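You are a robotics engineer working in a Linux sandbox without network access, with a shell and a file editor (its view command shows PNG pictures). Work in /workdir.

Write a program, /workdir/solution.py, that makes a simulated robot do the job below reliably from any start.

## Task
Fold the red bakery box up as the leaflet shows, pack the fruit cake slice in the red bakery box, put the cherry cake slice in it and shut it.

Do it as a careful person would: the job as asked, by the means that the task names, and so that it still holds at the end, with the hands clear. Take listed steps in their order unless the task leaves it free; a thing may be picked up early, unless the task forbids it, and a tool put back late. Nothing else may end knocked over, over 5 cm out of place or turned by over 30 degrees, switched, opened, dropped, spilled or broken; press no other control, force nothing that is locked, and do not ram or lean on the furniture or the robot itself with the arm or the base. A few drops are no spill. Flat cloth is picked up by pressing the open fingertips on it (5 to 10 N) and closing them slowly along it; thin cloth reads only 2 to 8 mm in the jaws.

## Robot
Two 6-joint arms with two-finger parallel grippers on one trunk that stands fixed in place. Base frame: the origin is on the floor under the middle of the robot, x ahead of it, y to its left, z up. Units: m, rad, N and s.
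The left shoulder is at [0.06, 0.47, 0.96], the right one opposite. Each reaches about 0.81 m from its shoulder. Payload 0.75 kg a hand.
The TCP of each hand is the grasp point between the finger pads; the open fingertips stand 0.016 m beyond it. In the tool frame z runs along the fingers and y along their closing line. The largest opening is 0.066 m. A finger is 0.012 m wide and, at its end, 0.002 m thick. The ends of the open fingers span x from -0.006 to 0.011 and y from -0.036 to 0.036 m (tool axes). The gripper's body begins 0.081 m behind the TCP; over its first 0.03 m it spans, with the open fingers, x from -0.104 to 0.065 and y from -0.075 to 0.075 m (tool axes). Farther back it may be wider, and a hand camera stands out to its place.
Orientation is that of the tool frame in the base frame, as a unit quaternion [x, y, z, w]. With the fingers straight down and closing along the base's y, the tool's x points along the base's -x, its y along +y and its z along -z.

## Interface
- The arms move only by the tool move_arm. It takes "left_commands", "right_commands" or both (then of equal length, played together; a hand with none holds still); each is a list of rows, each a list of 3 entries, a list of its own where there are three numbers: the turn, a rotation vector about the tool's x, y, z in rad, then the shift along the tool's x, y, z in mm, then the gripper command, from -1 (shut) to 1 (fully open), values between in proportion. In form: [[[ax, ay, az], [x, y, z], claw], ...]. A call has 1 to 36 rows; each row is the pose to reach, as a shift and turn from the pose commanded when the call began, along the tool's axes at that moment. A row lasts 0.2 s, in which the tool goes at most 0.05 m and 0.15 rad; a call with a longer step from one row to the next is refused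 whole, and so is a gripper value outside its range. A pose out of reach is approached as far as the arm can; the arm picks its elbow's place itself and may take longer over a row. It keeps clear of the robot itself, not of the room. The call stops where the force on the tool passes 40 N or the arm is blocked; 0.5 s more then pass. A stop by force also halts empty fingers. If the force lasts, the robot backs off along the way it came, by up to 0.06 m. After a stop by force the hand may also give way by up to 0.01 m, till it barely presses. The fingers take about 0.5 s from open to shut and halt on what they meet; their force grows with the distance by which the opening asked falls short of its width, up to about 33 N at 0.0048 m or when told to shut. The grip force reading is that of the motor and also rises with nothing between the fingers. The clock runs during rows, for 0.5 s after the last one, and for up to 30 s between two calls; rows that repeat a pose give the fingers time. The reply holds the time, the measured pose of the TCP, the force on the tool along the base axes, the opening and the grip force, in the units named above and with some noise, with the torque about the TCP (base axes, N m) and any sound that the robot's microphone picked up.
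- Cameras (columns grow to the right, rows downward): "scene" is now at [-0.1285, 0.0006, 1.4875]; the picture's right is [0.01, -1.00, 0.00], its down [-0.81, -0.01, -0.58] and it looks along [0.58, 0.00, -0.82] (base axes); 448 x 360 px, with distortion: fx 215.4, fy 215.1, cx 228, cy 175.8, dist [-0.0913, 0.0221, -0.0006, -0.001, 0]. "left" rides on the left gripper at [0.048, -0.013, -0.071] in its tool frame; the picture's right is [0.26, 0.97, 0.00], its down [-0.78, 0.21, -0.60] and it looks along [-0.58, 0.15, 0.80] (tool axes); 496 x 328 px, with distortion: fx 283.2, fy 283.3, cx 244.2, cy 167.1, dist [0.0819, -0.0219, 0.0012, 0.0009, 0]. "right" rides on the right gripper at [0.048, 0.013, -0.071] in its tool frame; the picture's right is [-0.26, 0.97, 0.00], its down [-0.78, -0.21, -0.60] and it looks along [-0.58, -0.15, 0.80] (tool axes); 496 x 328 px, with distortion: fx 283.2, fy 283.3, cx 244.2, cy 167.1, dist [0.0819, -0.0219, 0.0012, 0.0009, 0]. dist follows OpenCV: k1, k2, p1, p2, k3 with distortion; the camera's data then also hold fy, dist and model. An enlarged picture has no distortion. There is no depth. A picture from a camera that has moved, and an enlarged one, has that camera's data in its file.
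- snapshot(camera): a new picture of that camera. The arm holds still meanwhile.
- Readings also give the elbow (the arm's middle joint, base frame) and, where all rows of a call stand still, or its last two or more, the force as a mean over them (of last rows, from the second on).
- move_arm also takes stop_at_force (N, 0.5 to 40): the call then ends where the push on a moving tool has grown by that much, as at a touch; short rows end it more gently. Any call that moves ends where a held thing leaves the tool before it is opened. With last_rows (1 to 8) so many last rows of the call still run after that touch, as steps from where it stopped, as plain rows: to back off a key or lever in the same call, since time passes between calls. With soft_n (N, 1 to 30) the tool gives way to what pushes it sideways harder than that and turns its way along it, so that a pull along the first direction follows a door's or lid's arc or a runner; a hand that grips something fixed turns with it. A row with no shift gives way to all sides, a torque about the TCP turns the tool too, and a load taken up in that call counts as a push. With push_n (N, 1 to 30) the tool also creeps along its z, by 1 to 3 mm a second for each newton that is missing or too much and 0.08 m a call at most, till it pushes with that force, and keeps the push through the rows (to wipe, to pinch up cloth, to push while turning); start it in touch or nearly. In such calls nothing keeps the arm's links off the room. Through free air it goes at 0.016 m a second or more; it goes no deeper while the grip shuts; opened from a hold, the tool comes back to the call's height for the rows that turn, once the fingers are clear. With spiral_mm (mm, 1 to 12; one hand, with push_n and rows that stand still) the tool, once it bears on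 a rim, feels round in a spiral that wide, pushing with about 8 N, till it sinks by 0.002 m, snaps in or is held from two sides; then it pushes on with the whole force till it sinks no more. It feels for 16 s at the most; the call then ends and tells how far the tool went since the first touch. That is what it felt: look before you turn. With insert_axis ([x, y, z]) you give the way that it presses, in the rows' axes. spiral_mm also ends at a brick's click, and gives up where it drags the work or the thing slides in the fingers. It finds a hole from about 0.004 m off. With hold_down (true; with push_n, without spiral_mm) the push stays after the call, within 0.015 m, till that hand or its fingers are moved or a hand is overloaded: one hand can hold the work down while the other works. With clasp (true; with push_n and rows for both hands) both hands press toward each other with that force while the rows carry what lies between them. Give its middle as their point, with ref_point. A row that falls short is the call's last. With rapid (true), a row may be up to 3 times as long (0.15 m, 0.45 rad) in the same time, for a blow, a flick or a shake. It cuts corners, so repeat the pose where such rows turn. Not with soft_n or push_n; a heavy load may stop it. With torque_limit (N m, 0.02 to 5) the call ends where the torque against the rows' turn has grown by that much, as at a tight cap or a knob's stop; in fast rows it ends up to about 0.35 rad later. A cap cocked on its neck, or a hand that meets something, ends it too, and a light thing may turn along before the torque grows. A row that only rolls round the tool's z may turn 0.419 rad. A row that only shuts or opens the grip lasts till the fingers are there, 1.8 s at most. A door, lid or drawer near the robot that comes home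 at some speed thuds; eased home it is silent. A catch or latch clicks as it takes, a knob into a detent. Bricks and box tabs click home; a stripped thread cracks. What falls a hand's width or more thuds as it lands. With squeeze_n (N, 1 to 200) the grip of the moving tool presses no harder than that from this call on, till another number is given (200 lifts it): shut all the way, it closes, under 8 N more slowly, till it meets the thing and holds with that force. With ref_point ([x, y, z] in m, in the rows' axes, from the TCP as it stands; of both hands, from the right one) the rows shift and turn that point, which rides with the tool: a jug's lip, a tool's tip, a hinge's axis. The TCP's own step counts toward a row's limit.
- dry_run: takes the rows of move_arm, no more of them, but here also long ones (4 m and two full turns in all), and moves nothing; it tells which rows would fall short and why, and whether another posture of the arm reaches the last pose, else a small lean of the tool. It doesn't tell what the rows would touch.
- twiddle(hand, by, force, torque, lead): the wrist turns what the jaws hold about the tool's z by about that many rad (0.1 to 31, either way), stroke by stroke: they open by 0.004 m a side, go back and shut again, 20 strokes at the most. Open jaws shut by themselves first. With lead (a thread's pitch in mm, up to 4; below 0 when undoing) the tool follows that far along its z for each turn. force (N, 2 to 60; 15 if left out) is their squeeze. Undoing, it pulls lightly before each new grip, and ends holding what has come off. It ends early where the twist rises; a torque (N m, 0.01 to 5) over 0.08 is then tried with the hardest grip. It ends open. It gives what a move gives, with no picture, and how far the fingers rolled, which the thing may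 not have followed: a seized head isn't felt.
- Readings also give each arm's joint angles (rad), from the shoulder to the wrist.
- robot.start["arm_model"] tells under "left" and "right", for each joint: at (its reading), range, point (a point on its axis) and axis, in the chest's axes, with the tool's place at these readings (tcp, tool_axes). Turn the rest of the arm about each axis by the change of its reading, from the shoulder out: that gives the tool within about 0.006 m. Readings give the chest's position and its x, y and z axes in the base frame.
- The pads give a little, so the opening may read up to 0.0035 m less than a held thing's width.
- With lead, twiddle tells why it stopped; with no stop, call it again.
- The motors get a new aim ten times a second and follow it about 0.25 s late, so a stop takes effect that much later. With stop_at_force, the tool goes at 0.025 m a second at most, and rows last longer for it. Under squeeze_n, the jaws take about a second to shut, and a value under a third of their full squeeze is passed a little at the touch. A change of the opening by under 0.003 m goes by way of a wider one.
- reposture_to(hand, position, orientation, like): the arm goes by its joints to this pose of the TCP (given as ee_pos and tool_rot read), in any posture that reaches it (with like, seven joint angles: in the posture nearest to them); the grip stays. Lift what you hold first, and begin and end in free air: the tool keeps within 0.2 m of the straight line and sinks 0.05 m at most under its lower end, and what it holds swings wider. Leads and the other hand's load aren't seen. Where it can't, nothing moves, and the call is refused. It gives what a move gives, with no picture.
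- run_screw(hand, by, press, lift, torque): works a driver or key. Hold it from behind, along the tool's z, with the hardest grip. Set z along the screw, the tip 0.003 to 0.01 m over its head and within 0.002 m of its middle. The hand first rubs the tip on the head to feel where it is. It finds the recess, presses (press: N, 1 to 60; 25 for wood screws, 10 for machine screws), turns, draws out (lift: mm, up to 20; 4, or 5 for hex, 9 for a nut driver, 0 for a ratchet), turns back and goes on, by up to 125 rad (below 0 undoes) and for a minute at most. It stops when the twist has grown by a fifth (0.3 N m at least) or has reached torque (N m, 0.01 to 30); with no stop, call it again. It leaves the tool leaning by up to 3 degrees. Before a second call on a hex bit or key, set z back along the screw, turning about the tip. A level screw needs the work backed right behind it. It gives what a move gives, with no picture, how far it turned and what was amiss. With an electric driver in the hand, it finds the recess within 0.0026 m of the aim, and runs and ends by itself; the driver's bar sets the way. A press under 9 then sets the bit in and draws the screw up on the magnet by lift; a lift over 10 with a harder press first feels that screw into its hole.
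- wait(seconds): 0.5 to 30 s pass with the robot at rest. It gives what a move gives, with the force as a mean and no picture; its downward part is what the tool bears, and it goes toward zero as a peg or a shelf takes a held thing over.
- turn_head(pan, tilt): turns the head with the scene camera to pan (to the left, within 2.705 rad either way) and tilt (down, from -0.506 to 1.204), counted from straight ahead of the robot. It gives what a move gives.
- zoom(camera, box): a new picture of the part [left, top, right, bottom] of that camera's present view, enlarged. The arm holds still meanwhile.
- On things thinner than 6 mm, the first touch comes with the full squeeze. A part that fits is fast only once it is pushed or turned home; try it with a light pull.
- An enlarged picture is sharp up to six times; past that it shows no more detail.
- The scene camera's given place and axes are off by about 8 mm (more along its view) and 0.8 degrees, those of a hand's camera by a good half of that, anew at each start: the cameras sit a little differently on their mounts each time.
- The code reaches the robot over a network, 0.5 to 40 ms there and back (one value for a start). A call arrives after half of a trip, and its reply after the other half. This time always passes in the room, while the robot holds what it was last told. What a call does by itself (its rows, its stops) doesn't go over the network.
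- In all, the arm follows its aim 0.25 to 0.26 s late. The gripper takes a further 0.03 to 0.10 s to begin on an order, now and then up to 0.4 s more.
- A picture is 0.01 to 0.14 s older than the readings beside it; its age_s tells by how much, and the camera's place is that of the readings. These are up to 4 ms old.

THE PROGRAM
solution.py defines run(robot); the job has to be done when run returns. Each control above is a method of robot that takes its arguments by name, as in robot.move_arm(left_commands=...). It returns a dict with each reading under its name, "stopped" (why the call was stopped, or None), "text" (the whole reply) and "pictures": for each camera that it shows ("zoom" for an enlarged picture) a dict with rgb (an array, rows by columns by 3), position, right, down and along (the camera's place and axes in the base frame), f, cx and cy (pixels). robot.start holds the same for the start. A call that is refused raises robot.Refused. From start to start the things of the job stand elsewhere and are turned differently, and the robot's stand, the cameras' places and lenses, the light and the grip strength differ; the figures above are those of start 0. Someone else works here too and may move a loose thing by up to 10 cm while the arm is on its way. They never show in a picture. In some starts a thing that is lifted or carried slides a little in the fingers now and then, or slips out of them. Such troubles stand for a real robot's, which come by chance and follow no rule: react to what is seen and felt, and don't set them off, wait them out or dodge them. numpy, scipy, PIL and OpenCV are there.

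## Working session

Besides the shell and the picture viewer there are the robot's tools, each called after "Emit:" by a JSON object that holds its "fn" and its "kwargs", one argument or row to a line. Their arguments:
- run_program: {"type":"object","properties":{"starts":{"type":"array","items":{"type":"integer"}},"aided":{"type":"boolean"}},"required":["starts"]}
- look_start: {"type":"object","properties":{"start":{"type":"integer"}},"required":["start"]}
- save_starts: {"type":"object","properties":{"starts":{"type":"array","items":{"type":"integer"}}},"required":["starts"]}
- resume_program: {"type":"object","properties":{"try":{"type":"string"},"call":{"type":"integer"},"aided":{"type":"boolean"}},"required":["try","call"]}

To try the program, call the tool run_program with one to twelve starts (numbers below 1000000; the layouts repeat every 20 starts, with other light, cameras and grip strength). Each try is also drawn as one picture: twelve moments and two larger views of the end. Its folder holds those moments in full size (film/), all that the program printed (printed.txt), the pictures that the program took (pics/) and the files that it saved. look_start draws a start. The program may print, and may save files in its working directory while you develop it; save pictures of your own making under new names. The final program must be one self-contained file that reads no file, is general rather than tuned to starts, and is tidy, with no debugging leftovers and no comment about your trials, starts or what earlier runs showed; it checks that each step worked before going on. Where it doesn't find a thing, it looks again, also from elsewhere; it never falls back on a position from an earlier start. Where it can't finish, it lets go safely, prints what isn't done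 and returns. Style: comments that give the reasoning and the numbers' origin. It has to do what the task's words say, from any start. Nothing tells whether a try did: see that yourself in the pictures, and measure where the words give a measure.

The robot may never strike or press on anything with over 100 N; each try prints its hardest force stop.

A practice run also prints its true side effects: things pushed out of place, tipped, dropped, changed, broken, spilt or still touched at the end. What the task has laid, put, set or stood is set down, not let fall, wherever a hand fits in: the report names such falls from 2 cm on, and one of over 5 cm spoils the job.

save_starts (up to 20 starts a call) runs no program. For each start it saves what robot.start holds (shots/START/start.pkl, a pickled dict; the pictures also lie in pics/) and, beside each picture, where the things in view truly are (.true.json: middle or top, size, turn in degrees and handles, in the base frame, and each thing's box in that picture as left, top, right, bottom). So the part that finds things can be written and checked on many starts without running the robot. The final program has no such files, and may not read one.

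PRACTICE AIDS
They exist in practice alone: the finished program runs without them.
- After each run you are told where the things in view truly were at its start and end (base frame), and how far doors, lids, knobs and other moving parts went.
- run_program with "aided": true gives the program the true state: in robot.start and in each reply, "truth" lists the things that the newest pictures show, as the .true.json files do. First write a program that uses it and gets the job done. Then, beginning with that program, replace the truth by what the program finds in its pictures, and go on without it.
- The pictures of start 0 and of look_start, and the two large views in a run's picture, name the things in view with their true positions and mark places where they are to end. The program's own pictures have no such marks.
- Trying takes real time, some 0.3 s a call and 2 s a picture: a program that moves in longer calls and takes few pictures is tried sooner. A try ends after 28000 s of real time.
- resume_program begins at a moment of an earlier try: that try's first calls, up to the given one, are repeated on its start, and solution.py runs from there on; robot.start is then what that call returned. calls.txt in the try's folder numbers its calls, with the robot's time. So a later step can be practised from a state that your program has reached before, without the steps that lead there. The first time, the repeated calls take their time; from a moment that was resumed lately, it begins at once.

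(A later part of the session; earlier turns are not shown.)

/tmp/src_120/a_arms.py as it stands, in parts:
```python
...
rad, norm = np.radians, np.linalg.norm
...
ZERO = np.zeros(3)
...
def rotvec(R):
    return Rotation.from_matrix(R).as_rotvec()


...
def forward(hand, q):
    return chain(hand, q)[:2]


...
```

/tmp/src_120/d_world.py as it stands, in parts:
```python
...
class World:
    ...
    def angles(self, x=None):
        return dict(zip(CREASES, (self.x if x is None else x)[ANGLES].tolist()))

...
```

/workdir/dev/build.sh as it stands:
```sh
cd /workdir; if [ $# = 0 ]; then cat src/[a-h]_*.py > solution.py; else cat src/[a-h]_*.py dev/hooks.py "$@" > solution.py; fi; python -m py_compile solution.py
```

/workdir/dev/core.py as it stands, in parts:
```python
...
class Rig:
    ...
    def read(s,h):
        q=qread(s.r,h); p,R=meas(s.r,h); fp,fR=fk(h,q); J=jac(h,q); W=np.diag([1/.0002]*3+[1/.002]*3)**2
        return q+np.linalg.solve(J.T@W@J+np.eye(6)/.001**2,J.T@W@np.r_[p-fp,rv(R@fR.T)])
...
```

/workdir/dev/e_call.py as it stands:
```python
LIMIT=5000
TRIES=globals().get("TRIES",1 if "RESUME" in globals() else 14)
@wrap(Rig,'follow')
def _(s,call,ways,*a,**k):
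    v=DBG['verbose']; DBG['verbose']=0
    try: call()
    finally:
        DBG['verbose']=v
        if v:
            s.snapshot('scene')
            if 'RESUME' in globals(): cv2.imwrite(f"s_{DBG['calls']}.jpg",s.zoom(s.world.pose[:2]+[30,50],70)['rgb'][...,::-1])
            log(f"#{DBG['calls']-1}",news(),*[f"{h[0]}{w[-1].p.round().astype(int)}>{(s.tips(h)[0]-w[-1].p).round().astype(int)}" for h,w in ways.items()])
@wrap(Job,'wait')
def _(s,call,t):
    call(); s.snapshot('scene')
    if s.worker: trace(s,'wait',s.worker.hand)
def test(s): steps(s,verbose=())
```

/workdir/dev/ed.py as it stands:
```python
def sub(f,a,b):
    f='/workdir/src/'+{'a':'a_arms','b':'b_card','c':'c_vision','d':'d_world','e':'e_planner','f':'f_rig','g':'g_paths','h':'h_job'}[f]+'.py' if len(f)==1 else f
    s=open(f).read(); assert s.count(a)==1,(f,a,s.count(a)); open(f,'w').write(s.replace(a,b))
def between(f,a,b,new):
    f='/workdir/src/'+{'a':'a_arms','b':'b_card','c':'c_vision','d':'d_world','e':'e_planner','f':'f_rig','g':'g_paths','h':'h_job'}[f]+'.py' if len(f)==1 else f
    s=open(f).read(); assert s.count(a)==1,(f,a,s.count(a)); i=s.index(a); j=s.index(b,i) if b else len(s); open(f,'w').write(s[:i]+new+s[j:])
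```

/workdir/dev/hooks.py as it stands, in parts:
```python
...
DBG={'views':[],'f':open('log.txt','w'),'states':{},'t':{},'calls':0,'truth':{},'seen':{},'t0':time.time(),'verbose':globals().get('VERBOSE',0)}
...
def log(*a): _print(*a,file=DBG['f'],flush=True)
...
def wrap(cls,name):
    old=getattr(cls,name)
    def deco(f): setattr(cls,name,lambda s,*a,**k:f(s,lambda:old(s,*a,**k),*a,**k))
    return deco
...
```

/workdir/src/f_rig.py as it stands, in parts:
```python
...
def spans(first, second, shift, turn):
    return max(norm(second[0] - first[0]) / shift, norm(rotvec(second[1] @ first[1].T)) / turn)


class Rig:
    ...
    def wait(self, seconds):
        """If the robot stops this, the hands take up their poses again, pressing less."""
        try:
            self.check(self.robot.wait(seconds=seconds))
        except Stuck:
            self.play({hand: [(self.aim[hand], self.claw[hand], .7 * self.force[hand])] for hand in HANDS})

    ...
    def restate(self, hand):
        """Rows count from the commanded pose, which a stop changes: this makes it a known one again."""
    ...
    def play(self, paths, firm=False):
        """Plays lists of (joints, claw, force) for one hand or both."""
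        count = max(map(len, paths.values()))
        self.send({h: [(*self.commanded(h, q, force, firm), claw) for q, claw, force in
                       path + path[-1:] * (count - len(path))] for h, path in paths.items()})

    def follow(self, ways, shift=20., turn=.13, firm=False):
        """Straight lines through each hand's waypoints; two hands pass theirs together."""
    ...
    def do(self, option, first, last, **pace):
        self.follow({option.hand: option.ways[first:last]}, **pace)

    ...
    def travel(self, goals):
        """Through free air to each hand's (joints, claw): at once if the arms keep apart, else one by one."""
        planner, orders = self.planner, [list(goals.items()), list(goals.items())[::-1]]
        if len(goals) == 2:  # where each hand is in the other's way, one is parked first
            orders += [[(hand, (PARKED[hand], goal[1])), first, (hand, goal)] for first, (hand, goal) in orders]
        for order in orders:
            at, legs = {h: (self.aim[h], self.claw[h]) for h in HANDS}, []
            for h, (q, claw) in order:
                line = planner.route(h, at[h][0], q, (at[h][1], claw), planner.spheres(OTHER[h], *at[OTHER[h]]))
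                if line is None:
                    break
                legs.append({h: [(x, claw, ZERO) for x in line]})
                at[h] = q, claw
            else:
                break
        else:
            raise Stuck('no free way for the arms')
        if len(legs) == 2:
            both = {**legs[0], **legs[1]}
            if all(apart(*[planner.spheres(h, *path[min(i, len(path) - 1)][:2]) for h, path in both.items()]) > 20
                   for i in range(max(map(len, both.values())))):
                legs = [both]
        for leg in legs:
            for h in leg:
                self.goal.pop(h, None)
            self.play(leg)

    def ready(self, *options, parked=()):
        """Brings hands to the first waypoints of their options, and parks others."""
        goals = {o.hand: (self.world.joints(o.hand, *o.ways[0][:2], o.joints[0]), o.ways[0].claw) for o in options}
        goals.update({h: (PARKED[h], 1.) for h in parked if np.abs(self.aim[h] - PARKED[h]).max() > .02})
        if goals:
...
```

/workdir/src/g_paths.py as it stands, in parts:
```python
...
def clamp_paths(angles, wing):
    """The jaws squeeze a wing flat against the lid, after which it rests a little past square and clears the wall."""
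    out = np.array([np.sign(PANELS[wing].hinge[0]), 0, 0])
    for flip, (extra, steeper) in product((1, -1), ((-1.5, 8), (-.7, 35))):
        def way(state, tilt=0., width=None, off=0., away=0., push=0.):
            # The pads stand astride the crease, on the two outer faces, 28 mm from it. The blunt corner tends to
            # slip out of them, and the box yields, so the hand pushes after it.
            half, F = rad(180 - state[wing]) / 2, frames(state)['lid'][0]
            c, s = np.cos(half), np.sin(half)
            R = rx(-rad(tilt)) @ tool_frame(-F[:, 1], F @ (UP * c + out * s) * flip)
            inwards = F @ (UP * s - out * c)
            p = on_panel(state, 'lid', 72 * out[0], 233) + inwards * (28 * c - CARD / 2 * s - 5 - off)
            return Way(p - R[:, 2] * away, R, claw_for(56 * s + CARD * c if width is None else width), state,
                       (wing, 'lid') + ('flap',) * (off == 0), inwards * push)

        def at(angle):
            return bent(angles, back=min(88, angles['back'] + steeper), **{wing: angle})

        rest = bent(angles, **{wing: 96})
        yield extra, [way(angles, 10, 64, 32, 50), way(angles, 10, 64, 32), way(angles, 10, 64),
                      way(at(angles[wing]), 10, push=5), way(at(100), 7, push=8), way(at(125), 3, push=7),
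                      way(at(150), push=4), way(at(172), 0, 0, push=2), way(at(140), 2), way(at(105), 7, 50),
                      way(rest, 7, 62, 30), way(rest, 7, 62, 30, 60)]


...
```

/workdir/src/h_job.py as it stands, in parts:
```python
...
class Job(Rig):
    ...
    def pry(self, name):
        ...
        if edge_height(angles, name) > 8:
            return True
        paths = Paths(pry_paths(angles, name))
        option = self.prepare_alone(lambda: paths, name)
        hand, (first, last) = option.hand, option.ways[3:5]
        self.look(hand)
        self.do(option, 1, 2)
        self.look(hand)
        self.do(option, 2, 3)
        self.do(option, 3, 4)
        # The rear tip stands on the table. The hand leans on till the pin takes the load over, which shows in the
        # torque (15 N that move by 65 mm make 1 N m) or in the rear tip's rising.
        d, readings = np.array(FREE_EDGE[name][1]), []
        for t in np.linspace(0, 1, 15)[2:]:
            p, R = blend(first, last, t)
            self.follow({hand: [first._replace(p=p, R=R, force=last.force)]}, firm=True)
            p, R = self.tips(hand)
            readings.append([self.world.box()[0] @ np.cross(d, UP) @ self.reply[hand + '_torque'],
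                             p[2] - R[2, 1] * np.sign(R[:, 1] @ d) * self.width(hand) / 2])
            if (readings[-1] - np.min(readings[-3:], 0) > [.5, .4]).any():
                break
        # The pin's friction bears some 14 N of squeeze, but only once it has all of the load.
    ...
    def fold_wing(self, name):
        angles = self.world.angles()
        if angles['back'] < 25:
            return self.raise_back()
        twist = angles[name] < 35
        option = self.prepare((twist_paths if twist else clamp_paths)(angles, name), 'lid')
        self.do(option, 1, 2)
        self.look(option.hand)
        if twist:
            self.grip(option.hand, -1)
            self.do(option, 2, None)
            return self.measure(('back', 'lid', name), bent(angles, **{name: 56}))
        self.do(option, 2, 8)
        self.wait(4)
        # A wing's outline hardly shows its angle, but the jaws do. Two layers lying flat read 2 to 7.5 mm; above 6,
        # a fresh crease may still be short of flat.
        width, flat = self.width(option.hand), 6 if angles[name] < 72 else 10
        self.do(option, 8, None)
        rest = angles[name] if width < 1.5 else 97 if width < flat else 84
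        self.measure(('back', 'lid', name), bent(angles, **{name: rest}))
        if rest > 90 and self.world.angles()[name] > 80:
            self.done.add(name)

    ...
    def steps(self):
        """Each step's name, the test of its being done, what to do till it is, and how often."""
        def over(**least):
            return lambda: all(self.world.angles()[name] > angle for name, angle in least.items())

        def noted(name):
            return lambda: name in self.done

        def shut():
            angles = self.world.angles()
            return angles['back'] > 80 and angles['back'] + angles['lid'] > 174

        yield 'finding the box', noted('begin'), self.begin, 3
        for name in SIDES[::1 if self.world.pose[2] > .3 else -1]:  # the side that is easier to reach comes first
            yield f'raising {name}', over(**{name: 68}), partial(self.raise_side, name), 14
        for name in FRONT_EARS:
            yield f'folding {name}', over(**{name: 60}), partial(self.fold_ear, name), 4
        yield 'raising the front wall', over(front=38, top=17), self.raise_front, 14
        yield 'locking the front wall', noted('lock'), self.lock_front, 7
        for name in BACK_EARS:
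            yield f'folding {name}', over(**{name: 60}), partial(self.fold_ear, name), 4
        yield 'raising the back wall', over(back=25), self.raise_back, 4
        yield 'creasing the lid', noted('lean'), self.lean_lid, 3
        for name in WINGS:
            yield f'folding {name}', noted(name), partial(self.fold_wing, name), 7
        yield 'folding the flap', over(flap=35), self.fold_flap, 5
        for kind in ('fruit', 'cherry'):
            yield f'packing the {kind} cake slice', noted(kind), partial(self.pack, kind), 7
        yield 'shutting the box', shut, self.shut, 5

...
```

```bash
cd /workdir; cat > /tmp/e2.py <<'EOF'
exec(open('/workdir/dev/ed.py').read())
sub('h','''        self.do(option, 2, 8)
        self.wait(4)
        # A wing's outline''','''        self.do(option, 2, 3)
        for way in option.ways[3:8]:  # the arm goes first, or the quicker jaws squeeze the corner out
            for claw in (self.claw[option.hand], way.claw):
                self.follow({option.hand: [way._replace(claw=claw)]})
        self.wait(4)
        # A wing's outline''')
sub('g','''way(at(angles[wing]), 10, push=5), way(at(100), 7, push=8), way(at(125), 3, push=7),
                      way(at(150), push=4), way(at(172), 0, 0, push=2),''','''way(at(angles[wing]), 10, push=5), way(at(100), 7, push=7), way(at(125), 3, push=5),
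                      way(at(150), push=3), way(at(172), 0, 0, push=1),''')
sub('h',"partial(self.fold_wing, name), 7","partial(self.fold_wing, name), 10")
sub('f','''                self.goal.pop(h, None)
            self.play(leg)
''','''                self.goal.pop(h, None)
            self.play(leg)
        for h, (q, claw) in goals.items():  # in free air, only a lost count of the rows leaves a hand this far off
            if spans(forward(h, self.q[h]), forward(h, q), .012, .06) > 1:
                self.restate(h)
                self.play({h: [(q, claw, ZERO)]})
''')
EOF
python /tmp/e2.py; cat >> dev/e_call.py <<'EOF'
@wrap(Rig,'restate')
def _(s,call,h):
    a,b=forward(h,s.q[h]),forward(h,s.aim[h]); log('restate',h,round(norm(a[0]-b[0])*1000),round(norm(rotvec(a[1]@b[1].T)),3)); call()
@wrap(Rig,'travel')
def _(s,call,goals):
    call()
    for h in goals:
        a,b=forward(h,s.q[h]),forward(h,s.aim[h]); DBG.setdefault('dev',[]).append((norm(a[0]-b[0])*1000,norm(rotvec(a[1]@b[1].T))))
        if spans(a,b,.007,.035)>1: log('off',h,np.round(DBG['dev'][-1],3).tolist())
EOF
sh dev/build.sh dev/e_call.py; cp -r src /tmp/src_125
```

```text
(no output)
```

Emit:
{"fn": "run_program", "kwargs": {
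  "starts": [2008,2018,2028,2038,2003,2014,2001,2016,2005,2010,2012,2019],
  "aided": true
}}

```text
start 2008: the program ran to its end; ended at 702 s after 539 calls; force stops 0; side effects: none; picture: runs/125_start2008/film.png
truly, at the start (base frame, m): red bakery box middle [0.335, 0.139, 0.741], turned 45.0 degrees; fruit cake slice middle [0.535, -0.081, 0.76], turned -59.0 degrees; red bakery box inside top [0.333, 0.14, 0.743], turned 45.0 degrees; cherry cake slice middle [0.615, -0.039, 0.76], turned -66.0 degrees; red bakery box right side middle [0.407, 0.21, 0.741], turned to -0.0 degrees (shut 90.0, open 0.0); red bakery box right front ear middle [0.477, 0.139, 0.741], turned to -0.0 degrees (shut 90.0, open 0.0); red bakery box right back ear middle [0.337, 0.281, 0.741], turned to 0.0 degrees (shut 90.0, open 0.0); red bakery box front wall middle [0.405, 0.068, 0.741], turned to -0.0 degrees (shut 90.0, open 0.0); red bakery box back wall middle [0.265, 0.21, 0.741], turned to -0.0 degrees (shut 90.0, open 0.0); red bakery box left front ear middle [0.332, -0.004, 0.741], turned to -0.0 degrees (shut 90.0, open 0.0); red bakery box wall top middle [0.425, 0.047, 0.741], turned to -0.0 degrees (shut 90.0, open 0.0); red bakery box inner wall middle [0.445, 0.027, 0.741], turned to 0.0 degrees (shut 90.0, open 0.0); red bakery box right lid wing middle [0.261, 0.343, 0.741], turned to 0.0 degrees (shut 90.0, open 0.0); red bakery box left side middle [0.262, 0.067, 0.741], turned to -0.0 degrees (shut 90.0, open 0.0); serving board middle [0.575, -0.06, 0.745], turned -62.0 degrees; red bakery box lid middle [0.198, 0.277, 0.741], turned to 0.0 degrees (shut 90.0, open 0.0)
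truly, at the end (base frame, m): red bakery box middle [0.352, 0.022, 0.741], turned -2.0 degrees; red bakery box leaflet middle [0.61, 0.443, 0.873], turned -35.0 degrees; red bakery box back wall middle [0.354, 0.097, 0.767], turned to 87.6 degrees (shut 90.0, open 0.0)
truly, parts that move: red bakery box right side turns from 90 (shut) to 0 (open) degrees: -0 at the start, -0 to 140.7 on the way, 89.3 at the end; red bakery box right front ear turns from 90 (shut) to 0 (open) degrees: -0 at the start, -12.7 to 139 on the way, 89.6 at the end; red bakery box right back ear turns from 90 (shut) to 0 (open) degrees: 0 at the start, -12.7 to 158.7 on the way, 90.4 at the end; red bakery box front wall turns from 90 (shut) to 0 (open) degrees: -0 at the start, -0.1 to 91.2 on the way, 89.5 at the end; red bakery box back wall turns from 90 (shut) to 0 (open) degrees: -0 at the start, -0.2 to 91 on the way, 87.6 at the end; red bakery box left front ear turns from 90 (shut) to 0 (open) degrees: -0 at the start, -5.9 to 136.7 on the way, 89.6 at the end; red bakery box wall top turns from 90 (shut) to 0 (open) degrees: -0 at the start, -0 to 96.1 on the way, 83.1 at the end; red bakery box inner wall turns from 90 (shut) to 0 (open) degrees: 0 at the start, 0 to 102.3 on the way, 96 at the end
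packing the fruit cake slice: stopped in row 5 (right hand): the held thing left the tool;

start 2018: the program ran to its end; ended at 740 s after 563 calls; force stops 1, the hardest at 40 N; side effects: none; picture: runs/125_start2018/film.png
truly, at the start (base frame, m): red bakery box middle [0.366, 0.154, 0.741], turned 19.0 degrees; fruit cake slice middle [0.493, -0.087, 0.76], turned -44.0 degrees; red bakery box inside top [0.366, 0.156, 0.743], turned 19.0 degrees; cherry cake slice middle [0.559, -0.026, 0.76], turned -51.0 degrees; red bakery box left front ear middle [0.302, 0.026, 0.741], turned to -0.0 degrees (shut 90.0, open 0.0); red bakery box inner wall middle [0.417, 0.005, 0.741], turned to 0.0 degrees (shut 90.0, open 0.0); red bakery box wall top middle [0.408, 0.032, 0.741], turned to -0.0 degrees (shut 90.0, open 0.0); red bakery box front wall middle [0.398, 0.06, 0.741], turned to -0.0 degrees (shut 90.0, open 0.0); red bakery box back wall middle [0.334, 0.248, 0.741], turned to -0.0 degrees (shut 90.0, open 0.0); serving board middle [0.526, -0.056, 0.745], turned -47.0 degrees; red bakery box right back ear middle [0.43, 0.281, 0.741], turned to 0.0 degrees (shut 90.0, open 0.0); red bakery box lid middle [0.303, 0.338, 0.741], turned to 0.0 degrees (shut 90.0, open 0.0); red bakery box left back ear middle [0.237, 0.215, 0.741], turned to 0.0 degrees (shut 90.0, open 0.0); red bakery box right side middle [0.463, 0.187, 0.741], turned to -0.0 degrees (shut 90.0, open 0.0); red bakery box left side middle [0.269, 0.121, 0.741], turned to -0.0 degrees (shut 90.0, open 0.0); red bakery box right lid wing middle [0.389, 0.37, 0.741], turned to 0.0 degrees (shut 90.0, open 0.0)
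truly, at the end (base frame, m): red bakery box leaflet middle [0.662, 0.428, 0.873], turned -36.0 degrees; red bakery box back wall middle [0.357, 0.111, 0.767], turned to 87.6 degrees (shut 90.0, open 0.0)
truly, parts that move: red bakery box left front ear turns from 90 (shut) to 0 (open) degrees: -0 at the start, -2.7 to 137.5 on the way, 89.6 at the end; red bakery box inner wall turns from 90 (shut) to 0 (open) degrees: 0 at the start, 0 to 111.1 on the way, 101.9 at the end; red bakery box wall top turns from 90 (shut) to 0 (open) degrees: -0 at the start, -0.1 to 90 on the way, 77.1 at the end; red bakery box front wall turns from 90 (shut) to 0 (open) degrees: -0 at the start, -0.2 to 92.6 on the way, 89.6 at the end; red bakery box back wall turns from 90 (shut) to 0 (open) degrees: -0 at the start, -0.3 to 91.2 on the way, 87.6 at the end; red bakery box right back ear turns from 90 (shut) to 0 (open) degrees: 0 at the start, -1.4 to 157.2 on the way, 89.4 at the end; red bakery box lid turns from 90 (shut) to 0 (open) degrees: 0 at the start, -0.6 to 92.8 on the way, 92.8 at the end; red bakery box left back ear turns from 90 (shut) to 0 (open) degrees: 0 at the start, -2.7 to 156.8 on the way, 89.4 at the end

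start 2028: the program ran to its end; ended at 735 s after 556 calls; force stops 0; side effects: none; picture: runs/125_start2028/film.png
truly, at the start (base frame, m): red bakery box middle [0.335, 0.139, 0.741], turned 45.0 degrees; fruit cake slice middle [0.535, -0.081, 0.76], turned -59.0 degrees; red bakery box inside top [0.333, 0.14, 0.743], turned 45.0 degrees; cherry cake slice middle [0.615, -0.039, 0.76], turned -66.0 degrees; red bakery box back wall middle [0.265, 0.21, 0.741], turned to -0.0 degrees (shut 90.0, open 0.0); red bakery box right side middle [0.407, 0.21, 0.741], turned to -0.0 degrees (shut 90.0, open 0.0); red bakery box left side middle [0.262, 0.067, 0.741], turned to -0.0 degrees (shut 90.0, open 0.0); red bakery box right back ear middle [0.337, 0.281, 0.741], turned to 0.0 degrees (shut 90.0, open 0.0); red bakery box front wall middle [0.405, 0.068, 0.741], turned to -0.0 degrees (shut 90.0, open 0.0); red bakery box wall top middle [0.425, 0.047, 0.741], turned to -0.0 degrees (shut 90.0, open 0.0); red bakery box right front ear middle [0.477, 0.139, 0.741], turned to -0.0 degrees (shut 90.0, open 0.0); red bakery box left front ear middle [0.332, -0.004, 0.741], turned to -0.0 degrees (shut 90.0, open 0.0); red bakery box lid middle [0.198, 0.277, 0.741], turned to 0.0 degrees (shut 90.0, open 0.0); red bakery box inner wall middle [0.445, 0.027, 0.741], turned to 0.0 degrees (shut 90.0, open 0.0); red bakery box right lid wing middle [0.261, 0.343, 0.741], turned to 0.0 degrees (shut 90.0, open 0.0); serving board middle [0.575, -0.06, 0.745], turned -62.0 degrees
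truly, at the end (base frame, m): red bakery box middle [0.355, 0.035, 0.741], turned -2.0 degrees; red bakery box leaflet middle [0.61, 0.443, 0.873], turned -35.0 degrees; red bakery box back wall middle [0.358, 0.109, 0.767], turned to 88.4 degrees (shut 90.0, open 0.0)
truly, parts that move: red bakery box back wall turns from 90 (shut) to 0 (open) degrees: -0 at the start, -0.5 to 91.4 on the way, 88.4 at the end; red bakery box right side turns from 90 (shut) to 0 (open) degrees: -0 at the start, -0 to 141.6 on the way, 91.1 at the end; red bakery box left side turns from 90 (shut) to 0 (open) degrees: -0 at the start, -0 to 135.4 on the way, 89.3 at the end; red bakery box right back ear turns from 90 (shut) to 0 (open) degrees: 0 at the start, -14.4 to 157 on the way, 89.6 at the end; red bakery box front wall turns from 90 (shut) to 0 (open) degrees: -0 at the start, -0.1 to 90.5 on the way, 89.5 at the end; red bakery box wall top turns from 90 (shut) to 0 (open) degrees: -0 at the start, -0.1 to 95.6 on the way, 82 at the end; red bakery box right front ear turns from 90 (shut) to 0 (open) degrees: -0 at the start, -14.4 to 134.4 on the way, 89.6 at the end; red bakery box left front ear turns from 90 (shut) to 0 (open) degrees: -0 at the start, -2 to 136.6 on the way, 89.6 at the end

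start 2038: the program ran to its end; ended at 745 s after 542 calls; force stops 0; side effects: none; picture: runs/125_start2038/film.png
truly, at the start (base frame, m): red bakery box middle [0.366, 0.154, 0.741], turned 19.0 degrees; fruit cake slice middle [0.493, -0.087, 0.76], turned -44.0 degrees; red bakery box inside top [0.366, 0.156, 0.743], turned 19.0 degrees; cherry cake slice middle [0.559, -0.026, 0.76], turned -51.0 degrees; red bakery box back wall middle [0.334, 0.248, 0.741], turned to -0.0 degrees (shut 90.0, open 0.0); red bakery box right side middle [0.463, 0.187, 0.741], turned to -0.0 degrees (shut 90.0, open 0.0); red bakery box right back ear middle [0.43, 0.281, 0.741], turned to 0.0 degrees (shut 90.0, open 0.0); red bakery box left side middle [0.269, 0.121, 0.741], turned to -0.0 degrees (shut 90.0, open 0.0); red bakery box front wall middle [0.398, 0.06, 0.741], turned to -0.0 degrees (shut 90.0, open 0.0); red bakery box left back ear middle [0.237, 0.215, 0.741], turned to 0.0 degrees (shut 90.0, open 0.0); red bakery box right front ear middle [0.495, 0.092, 0.741], turned to -0.0 degrees (shut 90.0, open 0.0); red bakery box wall top middle [0.408, 0.032, 0.741], turned to -0.0 degrees (shut 90.0, open 0.0); red bakery box lid middle [0.303, 0.338, 0.741], turned to 0.0 degrees (shut 90.0, open 0.0); red bakery box left front ear middle [0.302, 0.026, 0.741], turned to -0.0 degrees (shut 90.0, open 0.0); red bakery box right lid wing middle [0.389, 0.37, 0.741], turned to 0.0 degrees (shut 90.0, open 0.0); red bakery box inner wall middle [0.417, 0.005, 0.741], turned to 0.0 degrees (shut 90.0, open 0.0)
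truly, at the end (base frame, m): red bakery box leaflet middle [0.662, 0.428, 0.873], turned -36.0 degrees; red bakery box back wall middle [0.364, 0.115, 0.767], turned to 89.8 degrees (shut 90.0, open 0.0)
truly, parts that move: red bakery box back wall turns from 90 (shut) to 0 (open) degrees: -0 at the start, -1.3 to 91.4 on the way, 89.8 at the end; red bakery box right side turns from 90 (shut) to 0 (open) degrees: -0 at the start, -0 to 135.4 on the way, 90.6 at the end; red bakery box right back ear turns from 90 (shut) to 0 (open) degrees: 0 at the start, -2 to 160.8 on the way, 89.9 at the end; red bakery box left side turns from 90 (shut) to 0 (open) degrees: -0 at the start, -0 to 138.5 on the way, 89.4 at the end; red bakery box front wall turns from 90 (shut) to 0 (open) degrees: -0 at the start, -0.1 to 90.5 on the way, 89.5 at the end; red bakery box left back ear turns from 90 (shut) to 0 (open) degrees: 0 at the start, -8.1 to 155.7 on the way, 89.6 at the end; red bakery box right front ear turns from 90 (shut) to 0 (open) degrees: -0 at the start, -2.1 to 136.7 on the way, 89.6 at the end; red bakery box wall top turns from 90 (shut) to 0 (open) degrees: -0 at the start, -0 to 97.9 on the way, 84 at the end

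start 2003: the program ran to its end; ended at 765 s after 567 calls; force stops 0; side effects: none; picture: runs/125_start2003/film.png
truly, at the start (base frame, m): red bakery box middle [0.408, 0.216, 0.741], turned 56.0 degrees; fruit cake slice middle [0.512, -0.055, 0.76], turned -64.0 degrees; red bakery box inside top [0.407, 0.217, 0.743], turned 56.0 degrees; cherry cake slice middle [0.595, -0.02, 0.76], turned -71.0 degrees; red bakery box back wall middle [0.325, 0.272, 0.741], turned to -0.0 degrees (shut 90.0, open 0.0); red bakery box left back ear middle [0.269, 0.187, 0.741], turned to 0.0 degrees (shut 90.0, open 0.0); red bakery box left side middle [0.351, 0.131, 0.741], turned to -0.0 degrees (shut 90.0, open 0.0); red bakery box right back ear middle [0.383, 0.356, 0.741], turned to 0.0 degrees (shut 90.0, open 0.0); red bakery box right side middle [0.465, 0.3, 0.741], turned to -0.0 degrees (shut 90.0, open 0.0); red bakery box lid middle [0.247, 0.324, 0.741], turned to 0.0 degrees (shut 90.0, open 0.0); red bakery box front wall middle [0.491, 0.16, 0.741], turned to -0.0 degrees (shut 90.0, open 0.0); red bakery box left lid wing middle [0.193, 0.25, 0.741], turned to 0.0 degrees (shut 90.0, open 0.0); red bakery box left front ear middle [0.434, 0.075, 0.741], turned to -0.0 degrees (shut 90.0, open 0.0); red bakery box right lid wing middle [0.296, 0.402, 0.741], turned to 0.0 degrees (shut 90.0, open 0.0); red bakery box wall top middle [0.515, 0.144, 0.741], turned to -0.0 degrees (shut 90.0, open 0.0); red bakery box right front ear middle [0.548, 0.244, 0.741], turned to -0.0 degrees (shut 90.0, open 0.0)
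truly, at the end (base frame, m): red bakery box middle [0.356, 0.035, 0.741], turned -2.0 degrees; red bakery box leaflet middle [0.633, 0.41, 0.873], turned -38.0 degrees; red bakery box back wall middle [0.359, 0.109, 0.767], turned to 89.3 degrees (shut 90.0, open 0.0)
truly, parts that move: red bakery box back wall turns from 90 (shut) to 0 (open) degrees: -0 at the start, -0.3 to 91.2 on the way, 89.3 at the end; red bakery box left back ear turns from 90 (shut) to 0 (open) degrees: 0 at the start, -8.6 to 156.2 on the way, 89.6 at the end; red bakery box left side turns from 90 (shut) to 0 (open) degrees: -0 at the start, -0 to 138.8 on the way, 89.3 at the end; red bakery box right back ear turns from 90 (shut) to 0 (open) degrees: 0 at the start, -10.9 to 157.5 on the way, 91.8 at the end; red bakery box right side turns from 90 (shut) to 0 (open) degrees: -0 at the start, -0 to 139.9 on the way, 89.4 at the end; red bakery box lid turns from 90 (shut) to 0 (open) degrees: 0 at the start, -0.6 to 91.7 on the way, 91.7 at the end; red bakery box front wall turns from 90 (shut) to 0 (open) degrees: -0 at the start, -0.1 to 90.5 on the way, 89.5 at the end; red bakery box left lid wing turns from 90 (shut) to 0 (open) degrees: 0 at the start, 0 to 172 on the way, 100.4 at the end

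start 2014: the program ran to its end; ended at 800 s after 604 calls; force stops 1, the hardest at 40 N; side effects: sb fruit broken; picture: runs/125_start2014/film.png
truly, at the start (base frame, m): red bakery box middle [0.427, 0.15, 0.741], turned 67.0 degrees; fruit cake slice middle [0.538, -0.122, 0.76], turned -38.0 degrees; red bakery box inside top [0.425, 0.15, 0.743], turned 67.0 degrees; cherry cake slice middle [0.597, -0.054, 0.76], turned -45.0 degrees; red bakery box left back ear middle [0.295, 0.095, 0.741], turned to 0.0 degrees (shut 90.0, open 0.0); red bakery box left lid wing middle [0.209, 0.144, 0.741], turned to 0.0 degrees (shut 90.0, open 0.0); red bakery box back wall middle [0.335, 0.189, 0.741], turned to -0.0 degrees (shut 90.0, open 0.0); red bakery box lid middle [0.248, 0.226, 0.741], turned to 0.0 degrees (shut 90.0, open 0.0); red bakery box left side middle [0.386, 0.056, 0.741], turned to -0.0 degrees (shut 90.0, open 0.0); red bakery box left front ear middle [0.478, 0.017, 0.741], turned to -0.0 degrees (shut 90.0, open 0.0); red bakery box right back ear middle [0.376, 0.283, 0.741], turned to 0.0 degrees (shut 90.0, open 0.0); red bakery box right lid wing middle [0.281, 0.312, 0.741], turned to 0.0 degrees (shut 90.0, open 0.0); serving board middle [0.568, -0.088, 0.745], turned -41.0 degrees; red bakery box right side middle [0.467, 0.244, 0.741], turned to -0.0 degrees (shut 90.0, open 0.0); red bakery box front wall middle [0.518, 0.11, 0.741], turned to -0.0 degrees (shut 90.0, open 0.0); red bakery box wall top middle [0.545, 0.099, 0.741], turned to -0.0 degrees (shut 90.0, open 0.0)
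truly, at the end (base frame, m): red bakery box leaflet middle [0.687, 0.325, 0.873], turned -42.0 degrees
truly, parts that move: red bakery box left back ear turns from 90 (shut) to 0 (open) degrees: 0 at the start, -5.3 to 157.4 on the way, 89.4 at the end; red bakery box left lid wing turns from 90 (shut) to 0 (open) degrees: 0 at the start, 0 to 172 on the way, 100.3 at the end; red bakery box back wall turns from 90 (shut) to 0 (open) degrees: -0 at the start, -1.2 to 91.2 on the way, 87.7 at the end; red bakery box lid turns from 90 (shut) to 0 (open) degrees: 0 at the start, -0.8 to 94.5 on the way, 94.5 at the end; red bakery box left side turns from 90 (shut) to 0 (open) degrees: -0 at the start, -0 to 137.2 on the way, 89.6 at the end; red bakery box left front ear turns from 90 (shut) to 0 (open) degrees: -0 at the start, -5.3 to 135.2 on the way, 89.6 at the end; red bakery box right back ear turns from 90 (shut) to 0 (open) degrees: 0 at the start, -13.9 to 158.8 on the way, 89.5 at the end; red bakery box right lid wing turns from 90 (shut) to 0 (open) degrees: 0 at the start, 0 to 167.9 on the way, 103.7 at the end
raising the front wall: stopped in row 2 (right hand): the force on the tool passed its li

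start 2001: the program ran to its end; ended at 754 s after 565 calls; force stops 0; side effects: none; picture: runs/125_start2001/film.png
truly, at the start (base frame, m): red bakery box middle [0.359, 0.229, 0.741], turned 59.0 degrees; fruit cake slice middle [0.481, -0.058, 0.76], turned -54.0 degrees; red bakery box inside top [0.357, 0.229, 0.743], turned 59.0 degrees; cherry cake slice middle [0.556, -0.009, 0.76], turned -61.0 degrees; red bakery box leaflet middle [0.536, 0.493, 0.873], turned -48.0 degrees; red bakery box right side middle [0.412, 0.316, 0.741], turned to -0.0 degrees (shut 90.0, open 0.0); red bakery box right back ear middle [0.327, 0.367, 0.741], turned to 0.0 degrees (shut 90.0, open 0.0); red bakery box right front ear middle [0.497, 0.264, 0.741], turned to -0.0 degrees (shut 90.0, open 0.0); red bakery box back wall middle [0.274, 0.281, 0.741], turned to -0.0 degrees (shut 90.0, open 0.0); red bakery box right lid wing middle [0.238, 0.409, 0.741], turned to 0.0 degrees (shut 90.0, open 0.0); red bakery box front wall middle [0.444, 0.177, 0.741], turned to -0.0 degrees (shut 90.0, open 0.0); red bakery box lid middle [0.193, 0.33, 0.741], turned to 0.0 degrees (shut 90.0, open 0.0); red bakery box wall top middle [0.469, 0.162, 0.741], turned to -0.0 degrees (shut 90.0, open 0.0); red bakery box inner wall middle [0.493, 0.147, 0.741], turned to 0.0 degrees (shut 90.0, open 0.0); red bakery box left side middle [0.305, 0.141, 0.741], turned to -0.0 degrees (shut 90.0, open 0.0); red bakery box left back ear middle [0.221, 0.193, 0.741], turned to 0.0 degrees (shut 90.0, open 0.0)
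truly, at the end (base frame, m): red bakery box middle [0.351, 0.068, 0.741], turned 3.0 degrees; red bakery box leaflet middle [0.536, 0.493, 0.873], turned -48.0 degrees; red bakery box back wall middle [0.347, 0.144, 0.767], turned to 87.4 degrees (shut 90.0, open 0.0); red bakery box lid middle [0.351, 0.076, 0.796], turned to 90.0 degrees (shut 90.0, open 0.0)
truly, parts that move: red bakery box right side turns from 90 (shut) to 0 (open) degrees: -0 at the start, -0 to 139.7 on the way, 90.2 at the end; red bakery box right back ear turns from 90 (shut) to 0 (open) degrees: 0 at the start, -10.4 to 160.4 on the way, 89.8 at the end; red bakery box right front ear turns from 90 (shut) to 0 (open) degrees: -0 at the start, -10.5 to 135.6 on the way, 89.6 at the end; red bakery box back wall turns from 90 (shut) to 0 (open) degrees: -0 at the start, -0.5 to 91.3 on the way, 87.4 at the end; red bakery box right lid wing turns from 90 (shut) to 0 (open) degrees: 0 at the start, 0 to 172 on the way, 100.5 at the end; red bakery box front wall turns from 90 (shut) to 0 (open) degrees: -0 at the start, -0 to 90.5 on the way, 89.5 at the end; red bakery box lid turns from 90 (shut) to 0 (open) degrees: 0 at the start, -0.6 to 91.3 on the way, 90 at the end; red bakery box wall top turns from 90 (shut) to 0 (open) degrees: -0 at the start, -0 to 98 on the way, 83.5 at the end

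start 2016: the program ran to its end; ended at 746 s after 565 calls; force stops 0; side effects: none; picture: runs/125_start2016/film.png
truly, at the start (base frame, m): red bakery box middle [0.475, 0.191, 0.741], turned 64.0 degrees; fruit cake slice middle [0.572, -0.128, 0.76], turned -53.0 degrees; red bakery box inside top [0.473, 0.192, 0.743], turned 64.0 degrees; cherry cake slice middle [0.647, -0.078, 0.76], turned -60.0 degrees; red bakery box back wall middle [0.385, 0.235, 0.741], turned to -0.0 degrees (shut 90.0, open 0.0); red bakery box left back ear middle [0.341, 0.143, 0.741], turned to 0.0 degrees (shut 90.0, open 0.0); red bakery box lid middle [0.3, 0.276, 0.741], turned to 0.0 degrees (shut 90.0, open 0.0); red bakery box left lid wing middle [0.257, 0.195, 0.741], turned to 0.0 degrees (shut 90.0, open 0.0); red bakery box left side middle [0.43, 0.099, 0.741], turned to -0.0 degrees (shut 90.0, open 0.0); red bakery box right back ear middle [0.43, 0.326, 0.741], turned to 0.0 degrees (shut 90.0, open 0.0); red bakery box right lid wing middle [0.337, 0.36, 0.741], turned to 0.0 degrees (shut 90.0, open 0.0); red bakery box right side middle [0.52, 0.283, 0.741], turned to -0.0 degrees (shut 90.0, open 0.0); red bakery box lid flap middle [0.219, 0.315, 0.741], turned to 0.0 degrees (shut 90.0, open 0.0); red bakery box front wall middle [0.564, 0.147, 0.741], turned to -0.0 degrees (shut 90.0, open 0.0); red bakery box left front ear middle [0.52, 0.055, 0.741], turned to -0.0 degrees (shut 90.0, open 0.0); red bakery box wall top middle [0.59, 0.135, 0.741], turned to -0.0 degrees (shut 90.0, open 0.0)
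truly, at the end (base frame, m): red bakery box back wall middle [0.361, 0.11, 0.767], turned to 87.8 degrees (shut 90.0, open 0.0); red bakery box leaflet middle [0.711, 0.312, 0.873], turned -40.0 degrees
truly, parts that move: red bakery box back wall turns from 90 (shut) to 0 (open) degrees: -0 at the start, -1 to 90.6 on the way, 87.8 at the end; red bakery box left back ear turns from 90 (shut) to 0 (open) degrees: 0 at the start, -3.7 to 155.4 on the way, 89.5 at the end; red bakery box lid turns from 90 (shut) to 0 (open) degrees: 0 at the start, -0.7 to 93.2 on the way, 93.2 at the end; red bakery box left lid wing turns from 90 (shut) to 0 (open) degrees: 0 at the start, 0 to 172 on the way, 100.1 at the end; red bakery box left side turns from 90 (shut) to 0 (open) degrees: -0 at the start, -0 to 136.4 on the way, 89.4 at the end; red bakery box right back ear turns from 90 (shut) to 0 (open) degrees: 0 at the start, -14.1 to 160.3 on the way, 89.6 at the end; red bakery box right lid wing turns from 90 (shut) to 0 (open) degrees: 0 at the start, 0 to 172 on the way, 99.6 at the end; red bakery box right side turns from 90 (shut) to 0 (open) degrees: -0 at the start, -0 to 141.4 on the way, 90.6 at the end

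start 2005: the program ran to its end; ended at 873 s after 685 calls; force stops 0; side effects: none; picture: runs/125_start2005/film.png
truly, at the start (base frame, m): red bakery box middle [0.349, 0.092, 0.741], turned 44.0 degrees; fruit cake slice middle [0.532, -0.085, 0.76], turned -38.0 degrees; red bakery box inside top [0.348, 0.093, 0.743], turned 44.0 degrees; cherry cake slice middle [0.591, -0.017, 0.76], turned -45.0 degrees; red bakery box left front ear middle [0.346, -0.051, 0.741], turned to -0.0 degrees (shut 90.0, open 0.0); red bakery box back wall middle [0.279, 0.163, 0.741], turned to -0.0 degrees (shut 90.0, open 0.0); red bakery box left side middle [0.276, 0.02, 0.741], turned to -0.0 degrees (shut 90.0, open 0.0); red bakery box right back ear middle [0.353, 0.234, 0.741], turned to 0.0 degrees (shut 90.0, open 0.0); red bakery box right side middle [0.422, 0.163, 0.741], turned to -0.0 degrees (shut 90.0, open 0.0); red bakery box inner wall middle [0.459, -0.021, 0.741], turned to -0.0 degrees (shut 90.0, open 0.0); red bakery box wall top middle [0.439, 0.0, 0.741], turned to -0.0 degrees (shut 90.0, open 0.0); red bakery box front wall middle [0.419, 0.02, 0.741], turned to -0.0 degrees (shut 90.0, open 0.0); red bakery box left back ear middle [0.207, 0.092, 0.741], turned to 0.0 degrees (shut 90.0, open 0.0); red bakery box lid middle [0.213, 0.231, 0.741], turned to 0.0 degrees (shut 90.0, open 0.0); red bakery box right lid wing middle [0.276, 0.297, 0.741], turned to 0.0 degrees (shut 90.0, open 0.0); red bakery box right front ear middle [0.492, 0.091, 0.741], turned to -0.0 degrees (shut 90.0, open 0.0)
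truly, at the end (base frame, m): red bakery box leaflet middle [0.555, 0.503, 0.873], turned -45.0 degrees; red bakery box back wall middle [0.358, 0.103, 0.767], turned to 87.6 degrees (shut 90.0, open 0.0)
truly, parts that move: red bakery box left front ear turns from 90 (shut) to 0 (open) degrees: -0 at the start, -6.1 to 141.4 on the way, 89.6 at the end; red bakery box back wall turns from 90 (shut) to 0 (open) degrees: -0 at the start, -1 to 90.7 on the way, 87.6 at the end; red bakery box left side turns from 90 (shut) to 0 (open) degrees: -0 at the start, -0 to 137.6 on the way, 89.4 at the end; red bakery box right back ear turns from 90 (shut) to 0 (open) degrees: 0 at the start, -12.8 to 162.2 on the way, 93.1 at the end; red bakery box right side turns from 90 (shut) to 0 (open) degrees: -0 at the start, -0 to 140.8 on the way, 90.5 at the end; red bakery box inner wall turns from 90 (shut) to 0 (open) degrees: -0 at the start, -0 to 101.4 on the way, 93.6 at the end; red bakery box wall top turns from 90 (shut) to 0 (open) degrees: -0 at the start, -0.1 to 99.5 on the way, 85.6 at the end; red bakery box front wall turns from 90 (shut) to 0 (open) degrees: -0 at the start, -0.1 to 90.5 on the way, 89.5 at the end

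start 2010: the program ran to its end; ended at 765 s after 554 calls; force stops 1, the hardest at 40 N; side effects: none; picture: runs/125_start2010/film.png
truly, at the start (base frame, m): red bakery box middle [0.508, -0.03, 0.741], turned 3.0 degrees; fruit cake slice middle [0.354, -0.32, 0.76], turned -90.0 degrees; red bakery box inside top [0.508, -0.028, 0.743], turned 3.0 degrees; cherry cake slice middle [0.444, -0.325, 0.76], turned -97.0 degrees; serving board middle [0.399, -0.323, 0.745], turned -93.0 degrees; carousel vane middle [0.452, 0.889, 0.762], turned -87.0 degrees; red bakery box left front ear middle [0.41, -0.134, 0.741], turned to -0.0 degrees (shut 90.0, open 0.0); red bakery box inner wall middle [0.515, -0.187, 0.741], turned to 0.0 degrees (shut 90.0, open 0.0); red bakery box wall top middle [0.513, -0.158, 0.741], turned to -0.0 degrees (shut 90.0, open 0.0); red bakery box front wall middle [0.512, -0.129, 0.741], turned to -0.0 degrees (shut 90.0, open 0.0); vane rest middle [0.45, 0.94, 0.75], turned -90.0 degrees; red bakery box lid flap middle [0.495, 0.254, 0.741], turned to 0.0 degrees (shut 90.0, open 0.0); red bakery box left side middle [0.406, -0.034, 0.741], turned to -0.0 degrees (shut 90.0, open 0.0); red bakery box right front ear middle [0.614, -0.125, 0.741], turned to -0.0 degrees (shut 90.0, open 0.0)
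truly, at the end (base frame, m): red bakery box middle [0.364, 0.026, 0.741], turned -2.0 degrees; serving board middle [0.399, -0.323, 0.745], turned -93.0 degrees; red bakery box back wall middle [0.366, 0.1, 0.767], turned to 89.7 degrees (shut 90.0, open 0.0)
truly, parts that move: red bakery box left front ear turns from 90 (shut) to 0 (open) degrees: -0 at the start, -5.2 to 136.9 on the way, 89.6 at the end; red bakery box inner wall turns from 90 (shut) to 0 (open) degrees: 0 at the start, 0 to 108.3 on the way, 94.5 at the end; red bakery box wall top turns from 90 (shut) to 0 (open) degrees: -0 at the start, -0 to 97.7 on the way, 84.7 at the end; red bakery box front wall turns from 90 (shut) to 0 (open) degrees: -0 at the start, -0.1 to 90.5 on the way, 89.5 at the end; red bakery box lid flap turns from 90 (shut) to 0 (open) degrees: 0 at the start, -8.6 to 116.1 on the way, 88.4 at the end; red bakery box left side turns from 90 (shut) to 0 (open) degrees: -0 at the start, -0 to 137.2 on the way, 89.4 at the end; red bakery box right front ear turns from 90 (shut) to 0 (open) degrees: -0 at the start, -1.1 to 137.7 on the way, 89.6 at the end; red bakery box left lid wing turns from 90 (shut) to 0 (open) degrees: 0 at the start, 0 to 172 on the way, 100.9 at the end
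raising the front wall: stopped in row 16 (right hand): the force on the tool passed its l

start 2012: the program ran to its end; ended at 748 s after 558 calls; force stops 1, the hardest at 40 N; side effects: none; picture: runs/125_start2012/film.png
truly, at the start (base frame, m): red bakery box middle [0.441, 0.203, 0.741], turned 39.0 degrees; fruit cake slice middle [0.522, -0.102, 0.76], turned -60.0 degrees; red bakery box inside top [0.44, 0.204, 0.743], turned 39.0 degrees; cherry cake slice middle [0.602, -0.061, 0.76], turned -67.0 degrees; red bakery box left side middle [0.361, 0.138, 0.741], turned to -0.0 degrees (shut 90.0, open 0.0); red bakery box left back ear middle [0.299, 0.216, 0.741], turned to 0.0 degrees (shut 90.0, open 0.0); red bakery box back wall middle [0.378, 0.28, 0.741], turned to -0.0 degrees (shut 90.0, open 0.0); red bakery box left front ear middle [0.425, 0.061, 0.741], turned to -0.0 degrees (shut 90.0, open 0.0); red bakery box front wall middle [0.504, 0.126, 0.741], turned to -0.0 degrees (shut 90.0, open 0.0); red bakery box left lid wing middle [0.245, 0.298, 0.741], turned to 0.0 degrees (shut 90.0, open 0.0); red bakery box lid middle [0.318, 0.354, 0.741], turned to 0.0 degrees (shut 90.0, open 0.0); red bakery box right side middle [0.52, 0.268, 0.741], turned to -0.0 degrees (shut 90.0, open 0.0); red bakery box right back ear middle [0.457, 0.344, 0.741], turned to 0.0 degrees (shut 90.0, open 0.0); serving board middle [0.562, -0.081, 0.745], turned -63.0 degrees; red bakery box wall top middle [0.522, 0.103, 0.741], turned to -0.0 degrees (shut 90.0, open 0.0); red bakery box inner wall middle [0.54, 0.081, 0.741], turned to 0.0 degrees (shut 90.0, open 0.0)
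truly, at the end (base frame, m): red bakery box middle [0.36, 0.035, 0.741], turned -2.0 degrees; red bakery box leaflet middle [0.629, 0.394, 0.873], turned -58.0 degrees; red bakery box back wall middle [0.363, 0.111, 0.767], turned to 87.6 degrees (shut 90.0, open 0.0)
truly, parts that move: red bakery box left side turns from 90 (shut) to 0 (open) degrees: -0 at the start, -0 to 139.4 on the way, 89.4 at the end; red bakery box left back ear turns from 90 (shut) to 0 (open) degrees: 0 at the start, -9.9 to 153.5 on the way, 89.4 at the end; red bakery box back wall turns from 90 (shut) to 0 (open) degrees: -0 at the start, -0.6 to 91.3 on the way, 87.6 at the end; red bakery box left front ear turns from 90 (shut) to 0 (open) degrees: -0 at the start, -9.9 to 137.2 on the way, 89.7 at the end; red bakery box front wall turns from 90 (shut) to 0 (open) degrees: -0 at the start, -0.2 to 90.5 on the way, 89.5 at the end; red bakery box left lid wing turns from 90 (shut) to 0 (open) degrees: 0 at the start, 0 to 172 on the way, 100.1 at the end; red bakery box lid turns from 90 (shut) to 0 (open) degrees: 0 at the start, -0.8 to 92.4 on the way, 92.4 at the end; red bakery box right side turns from 90 (shut) to 0 (open) degrees: -0 at the start, -0 to 139 on the way, 90.7 at the end

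start 2019: the program ran to its end; ended at 770 s after 585 calls; force stops 1, the hardest at 40 N; side effects: none; picture: runs/125_start2019/film.png
truly, at the start (base frame, m): red bakery box middle [0.437, 0.033, 0.741], turned -15.0 degrees; fruit cake slice middle [0.436, -0.326, 0.76], turned -80.0 degrees; red bakery box inside top [0.438, 0.035, 0.743], turned -15.0 degrees; cherry cake slice middle [0.526, -0.316, 0.76], turned -87.0 degrees; serving board middle [0.481, -0.321, 0.745], turned -83.0 degrees; red bakery box left side middle [0.338, 0.06, 0.741], turned to -0.0 degrees (shut 90.0, open 0.0); red bakery box left front ear middle [0.312, -0.037, 0.741], turned to -0.0 degrees (shut 90.0, open 0.0); red bakery box left back ear middle [0.365, 0.156, 0.741], turned to 0.0 degrees (shut 90.0, open 0.0); red bakery box front wall middle [0.411, -0.063, 0.741], turned to -0.0 degrees (shut 90.0, open 0.0); red bakery box wall top middle [0.403, -0.091, 0.741], turned to -0.0 degrees (shut 90.0, open 0.0); red bakery box back wall middle [0.463, 0.13, 0.741], turned to -0.0 degrees (shut 90.0, open 0.0); red bakery box inner wall middle [0.396, -0.118, 0.741], turned to 0.0 degrees (shut 90.0, open 0.0); red bakery box left lid wing middle [0.4, 0.248, 0.741], turned to 0.0 degrees (shut 90.0, open 0.0); red bakery box right side middle [0.536, 0.006, 0.741], turned to -0.0 degrees (shut 90.0, open 0.0); red bakery box lid middle [0.488, 0.221, 0.741], turned to 0.0 degrees (shut 90.0, open 0.0); red bakery box right front ear middle [0.509, -0.09, 0.741], turned to -0.0 degrees (shut 90.0, open 0.0)
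truly, at the end (base frame, m): red bakery box middle [0.372, 0.032, 0.741], turned -2.0 degrees; serving board middle [0.481, -0.321, 0.745], turned -83.0 degrees; red bakery box back wall middle [0.374, 0.107, 0.767], turned to 87.6 degrees (shut 90.0, open 0.0)
truly, parts that move: red bakery box left side turns from 90 (shut) to 0 (open) degrees: -0 at the start, -0 to 137.3 on the way, 89.4 at the end; red bakery box left front ear turns from 90 (shut) to 0 (open) degrees: -0 at the start, -5.6 to 139.2 on the way, 89.6 at the end; red bakery box left back ear turns from 90 (shut) to 0 (open) degrees: 0 at the start, -5.5 to 154.4 on the way, 89.4 at the end; red bakery box front wall turns from 90 (shut) to 0 (open) degrees: -0 at the start, -0.1 to 90.5 on the way, 89.5 at the end; red bakery box wall top turns from 90 (shut) to 0 (open) degrees: -0 at the start, -0.1 to 98 on the way, 84.8 at the end; red bakery box back wall turns from 90 (shut) to 0 (open) degrees: -0 at the start, -0.5 to 91.3 on the way, 87.6 at the end; red bakery box inner wall turns from 90 (shut) to 0 (open) degrees: 0 at the start, 0 to 106.8 on the way, 94.3 at the end; red bakery box left lid wing turns from 90 (shut) to 0 (open) degrees: 0 at the start, 0 to 172 on the way, 100.1 at the end
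raising the front wall: stopped in row 16 (right hand): the force on the tool passed its l
```

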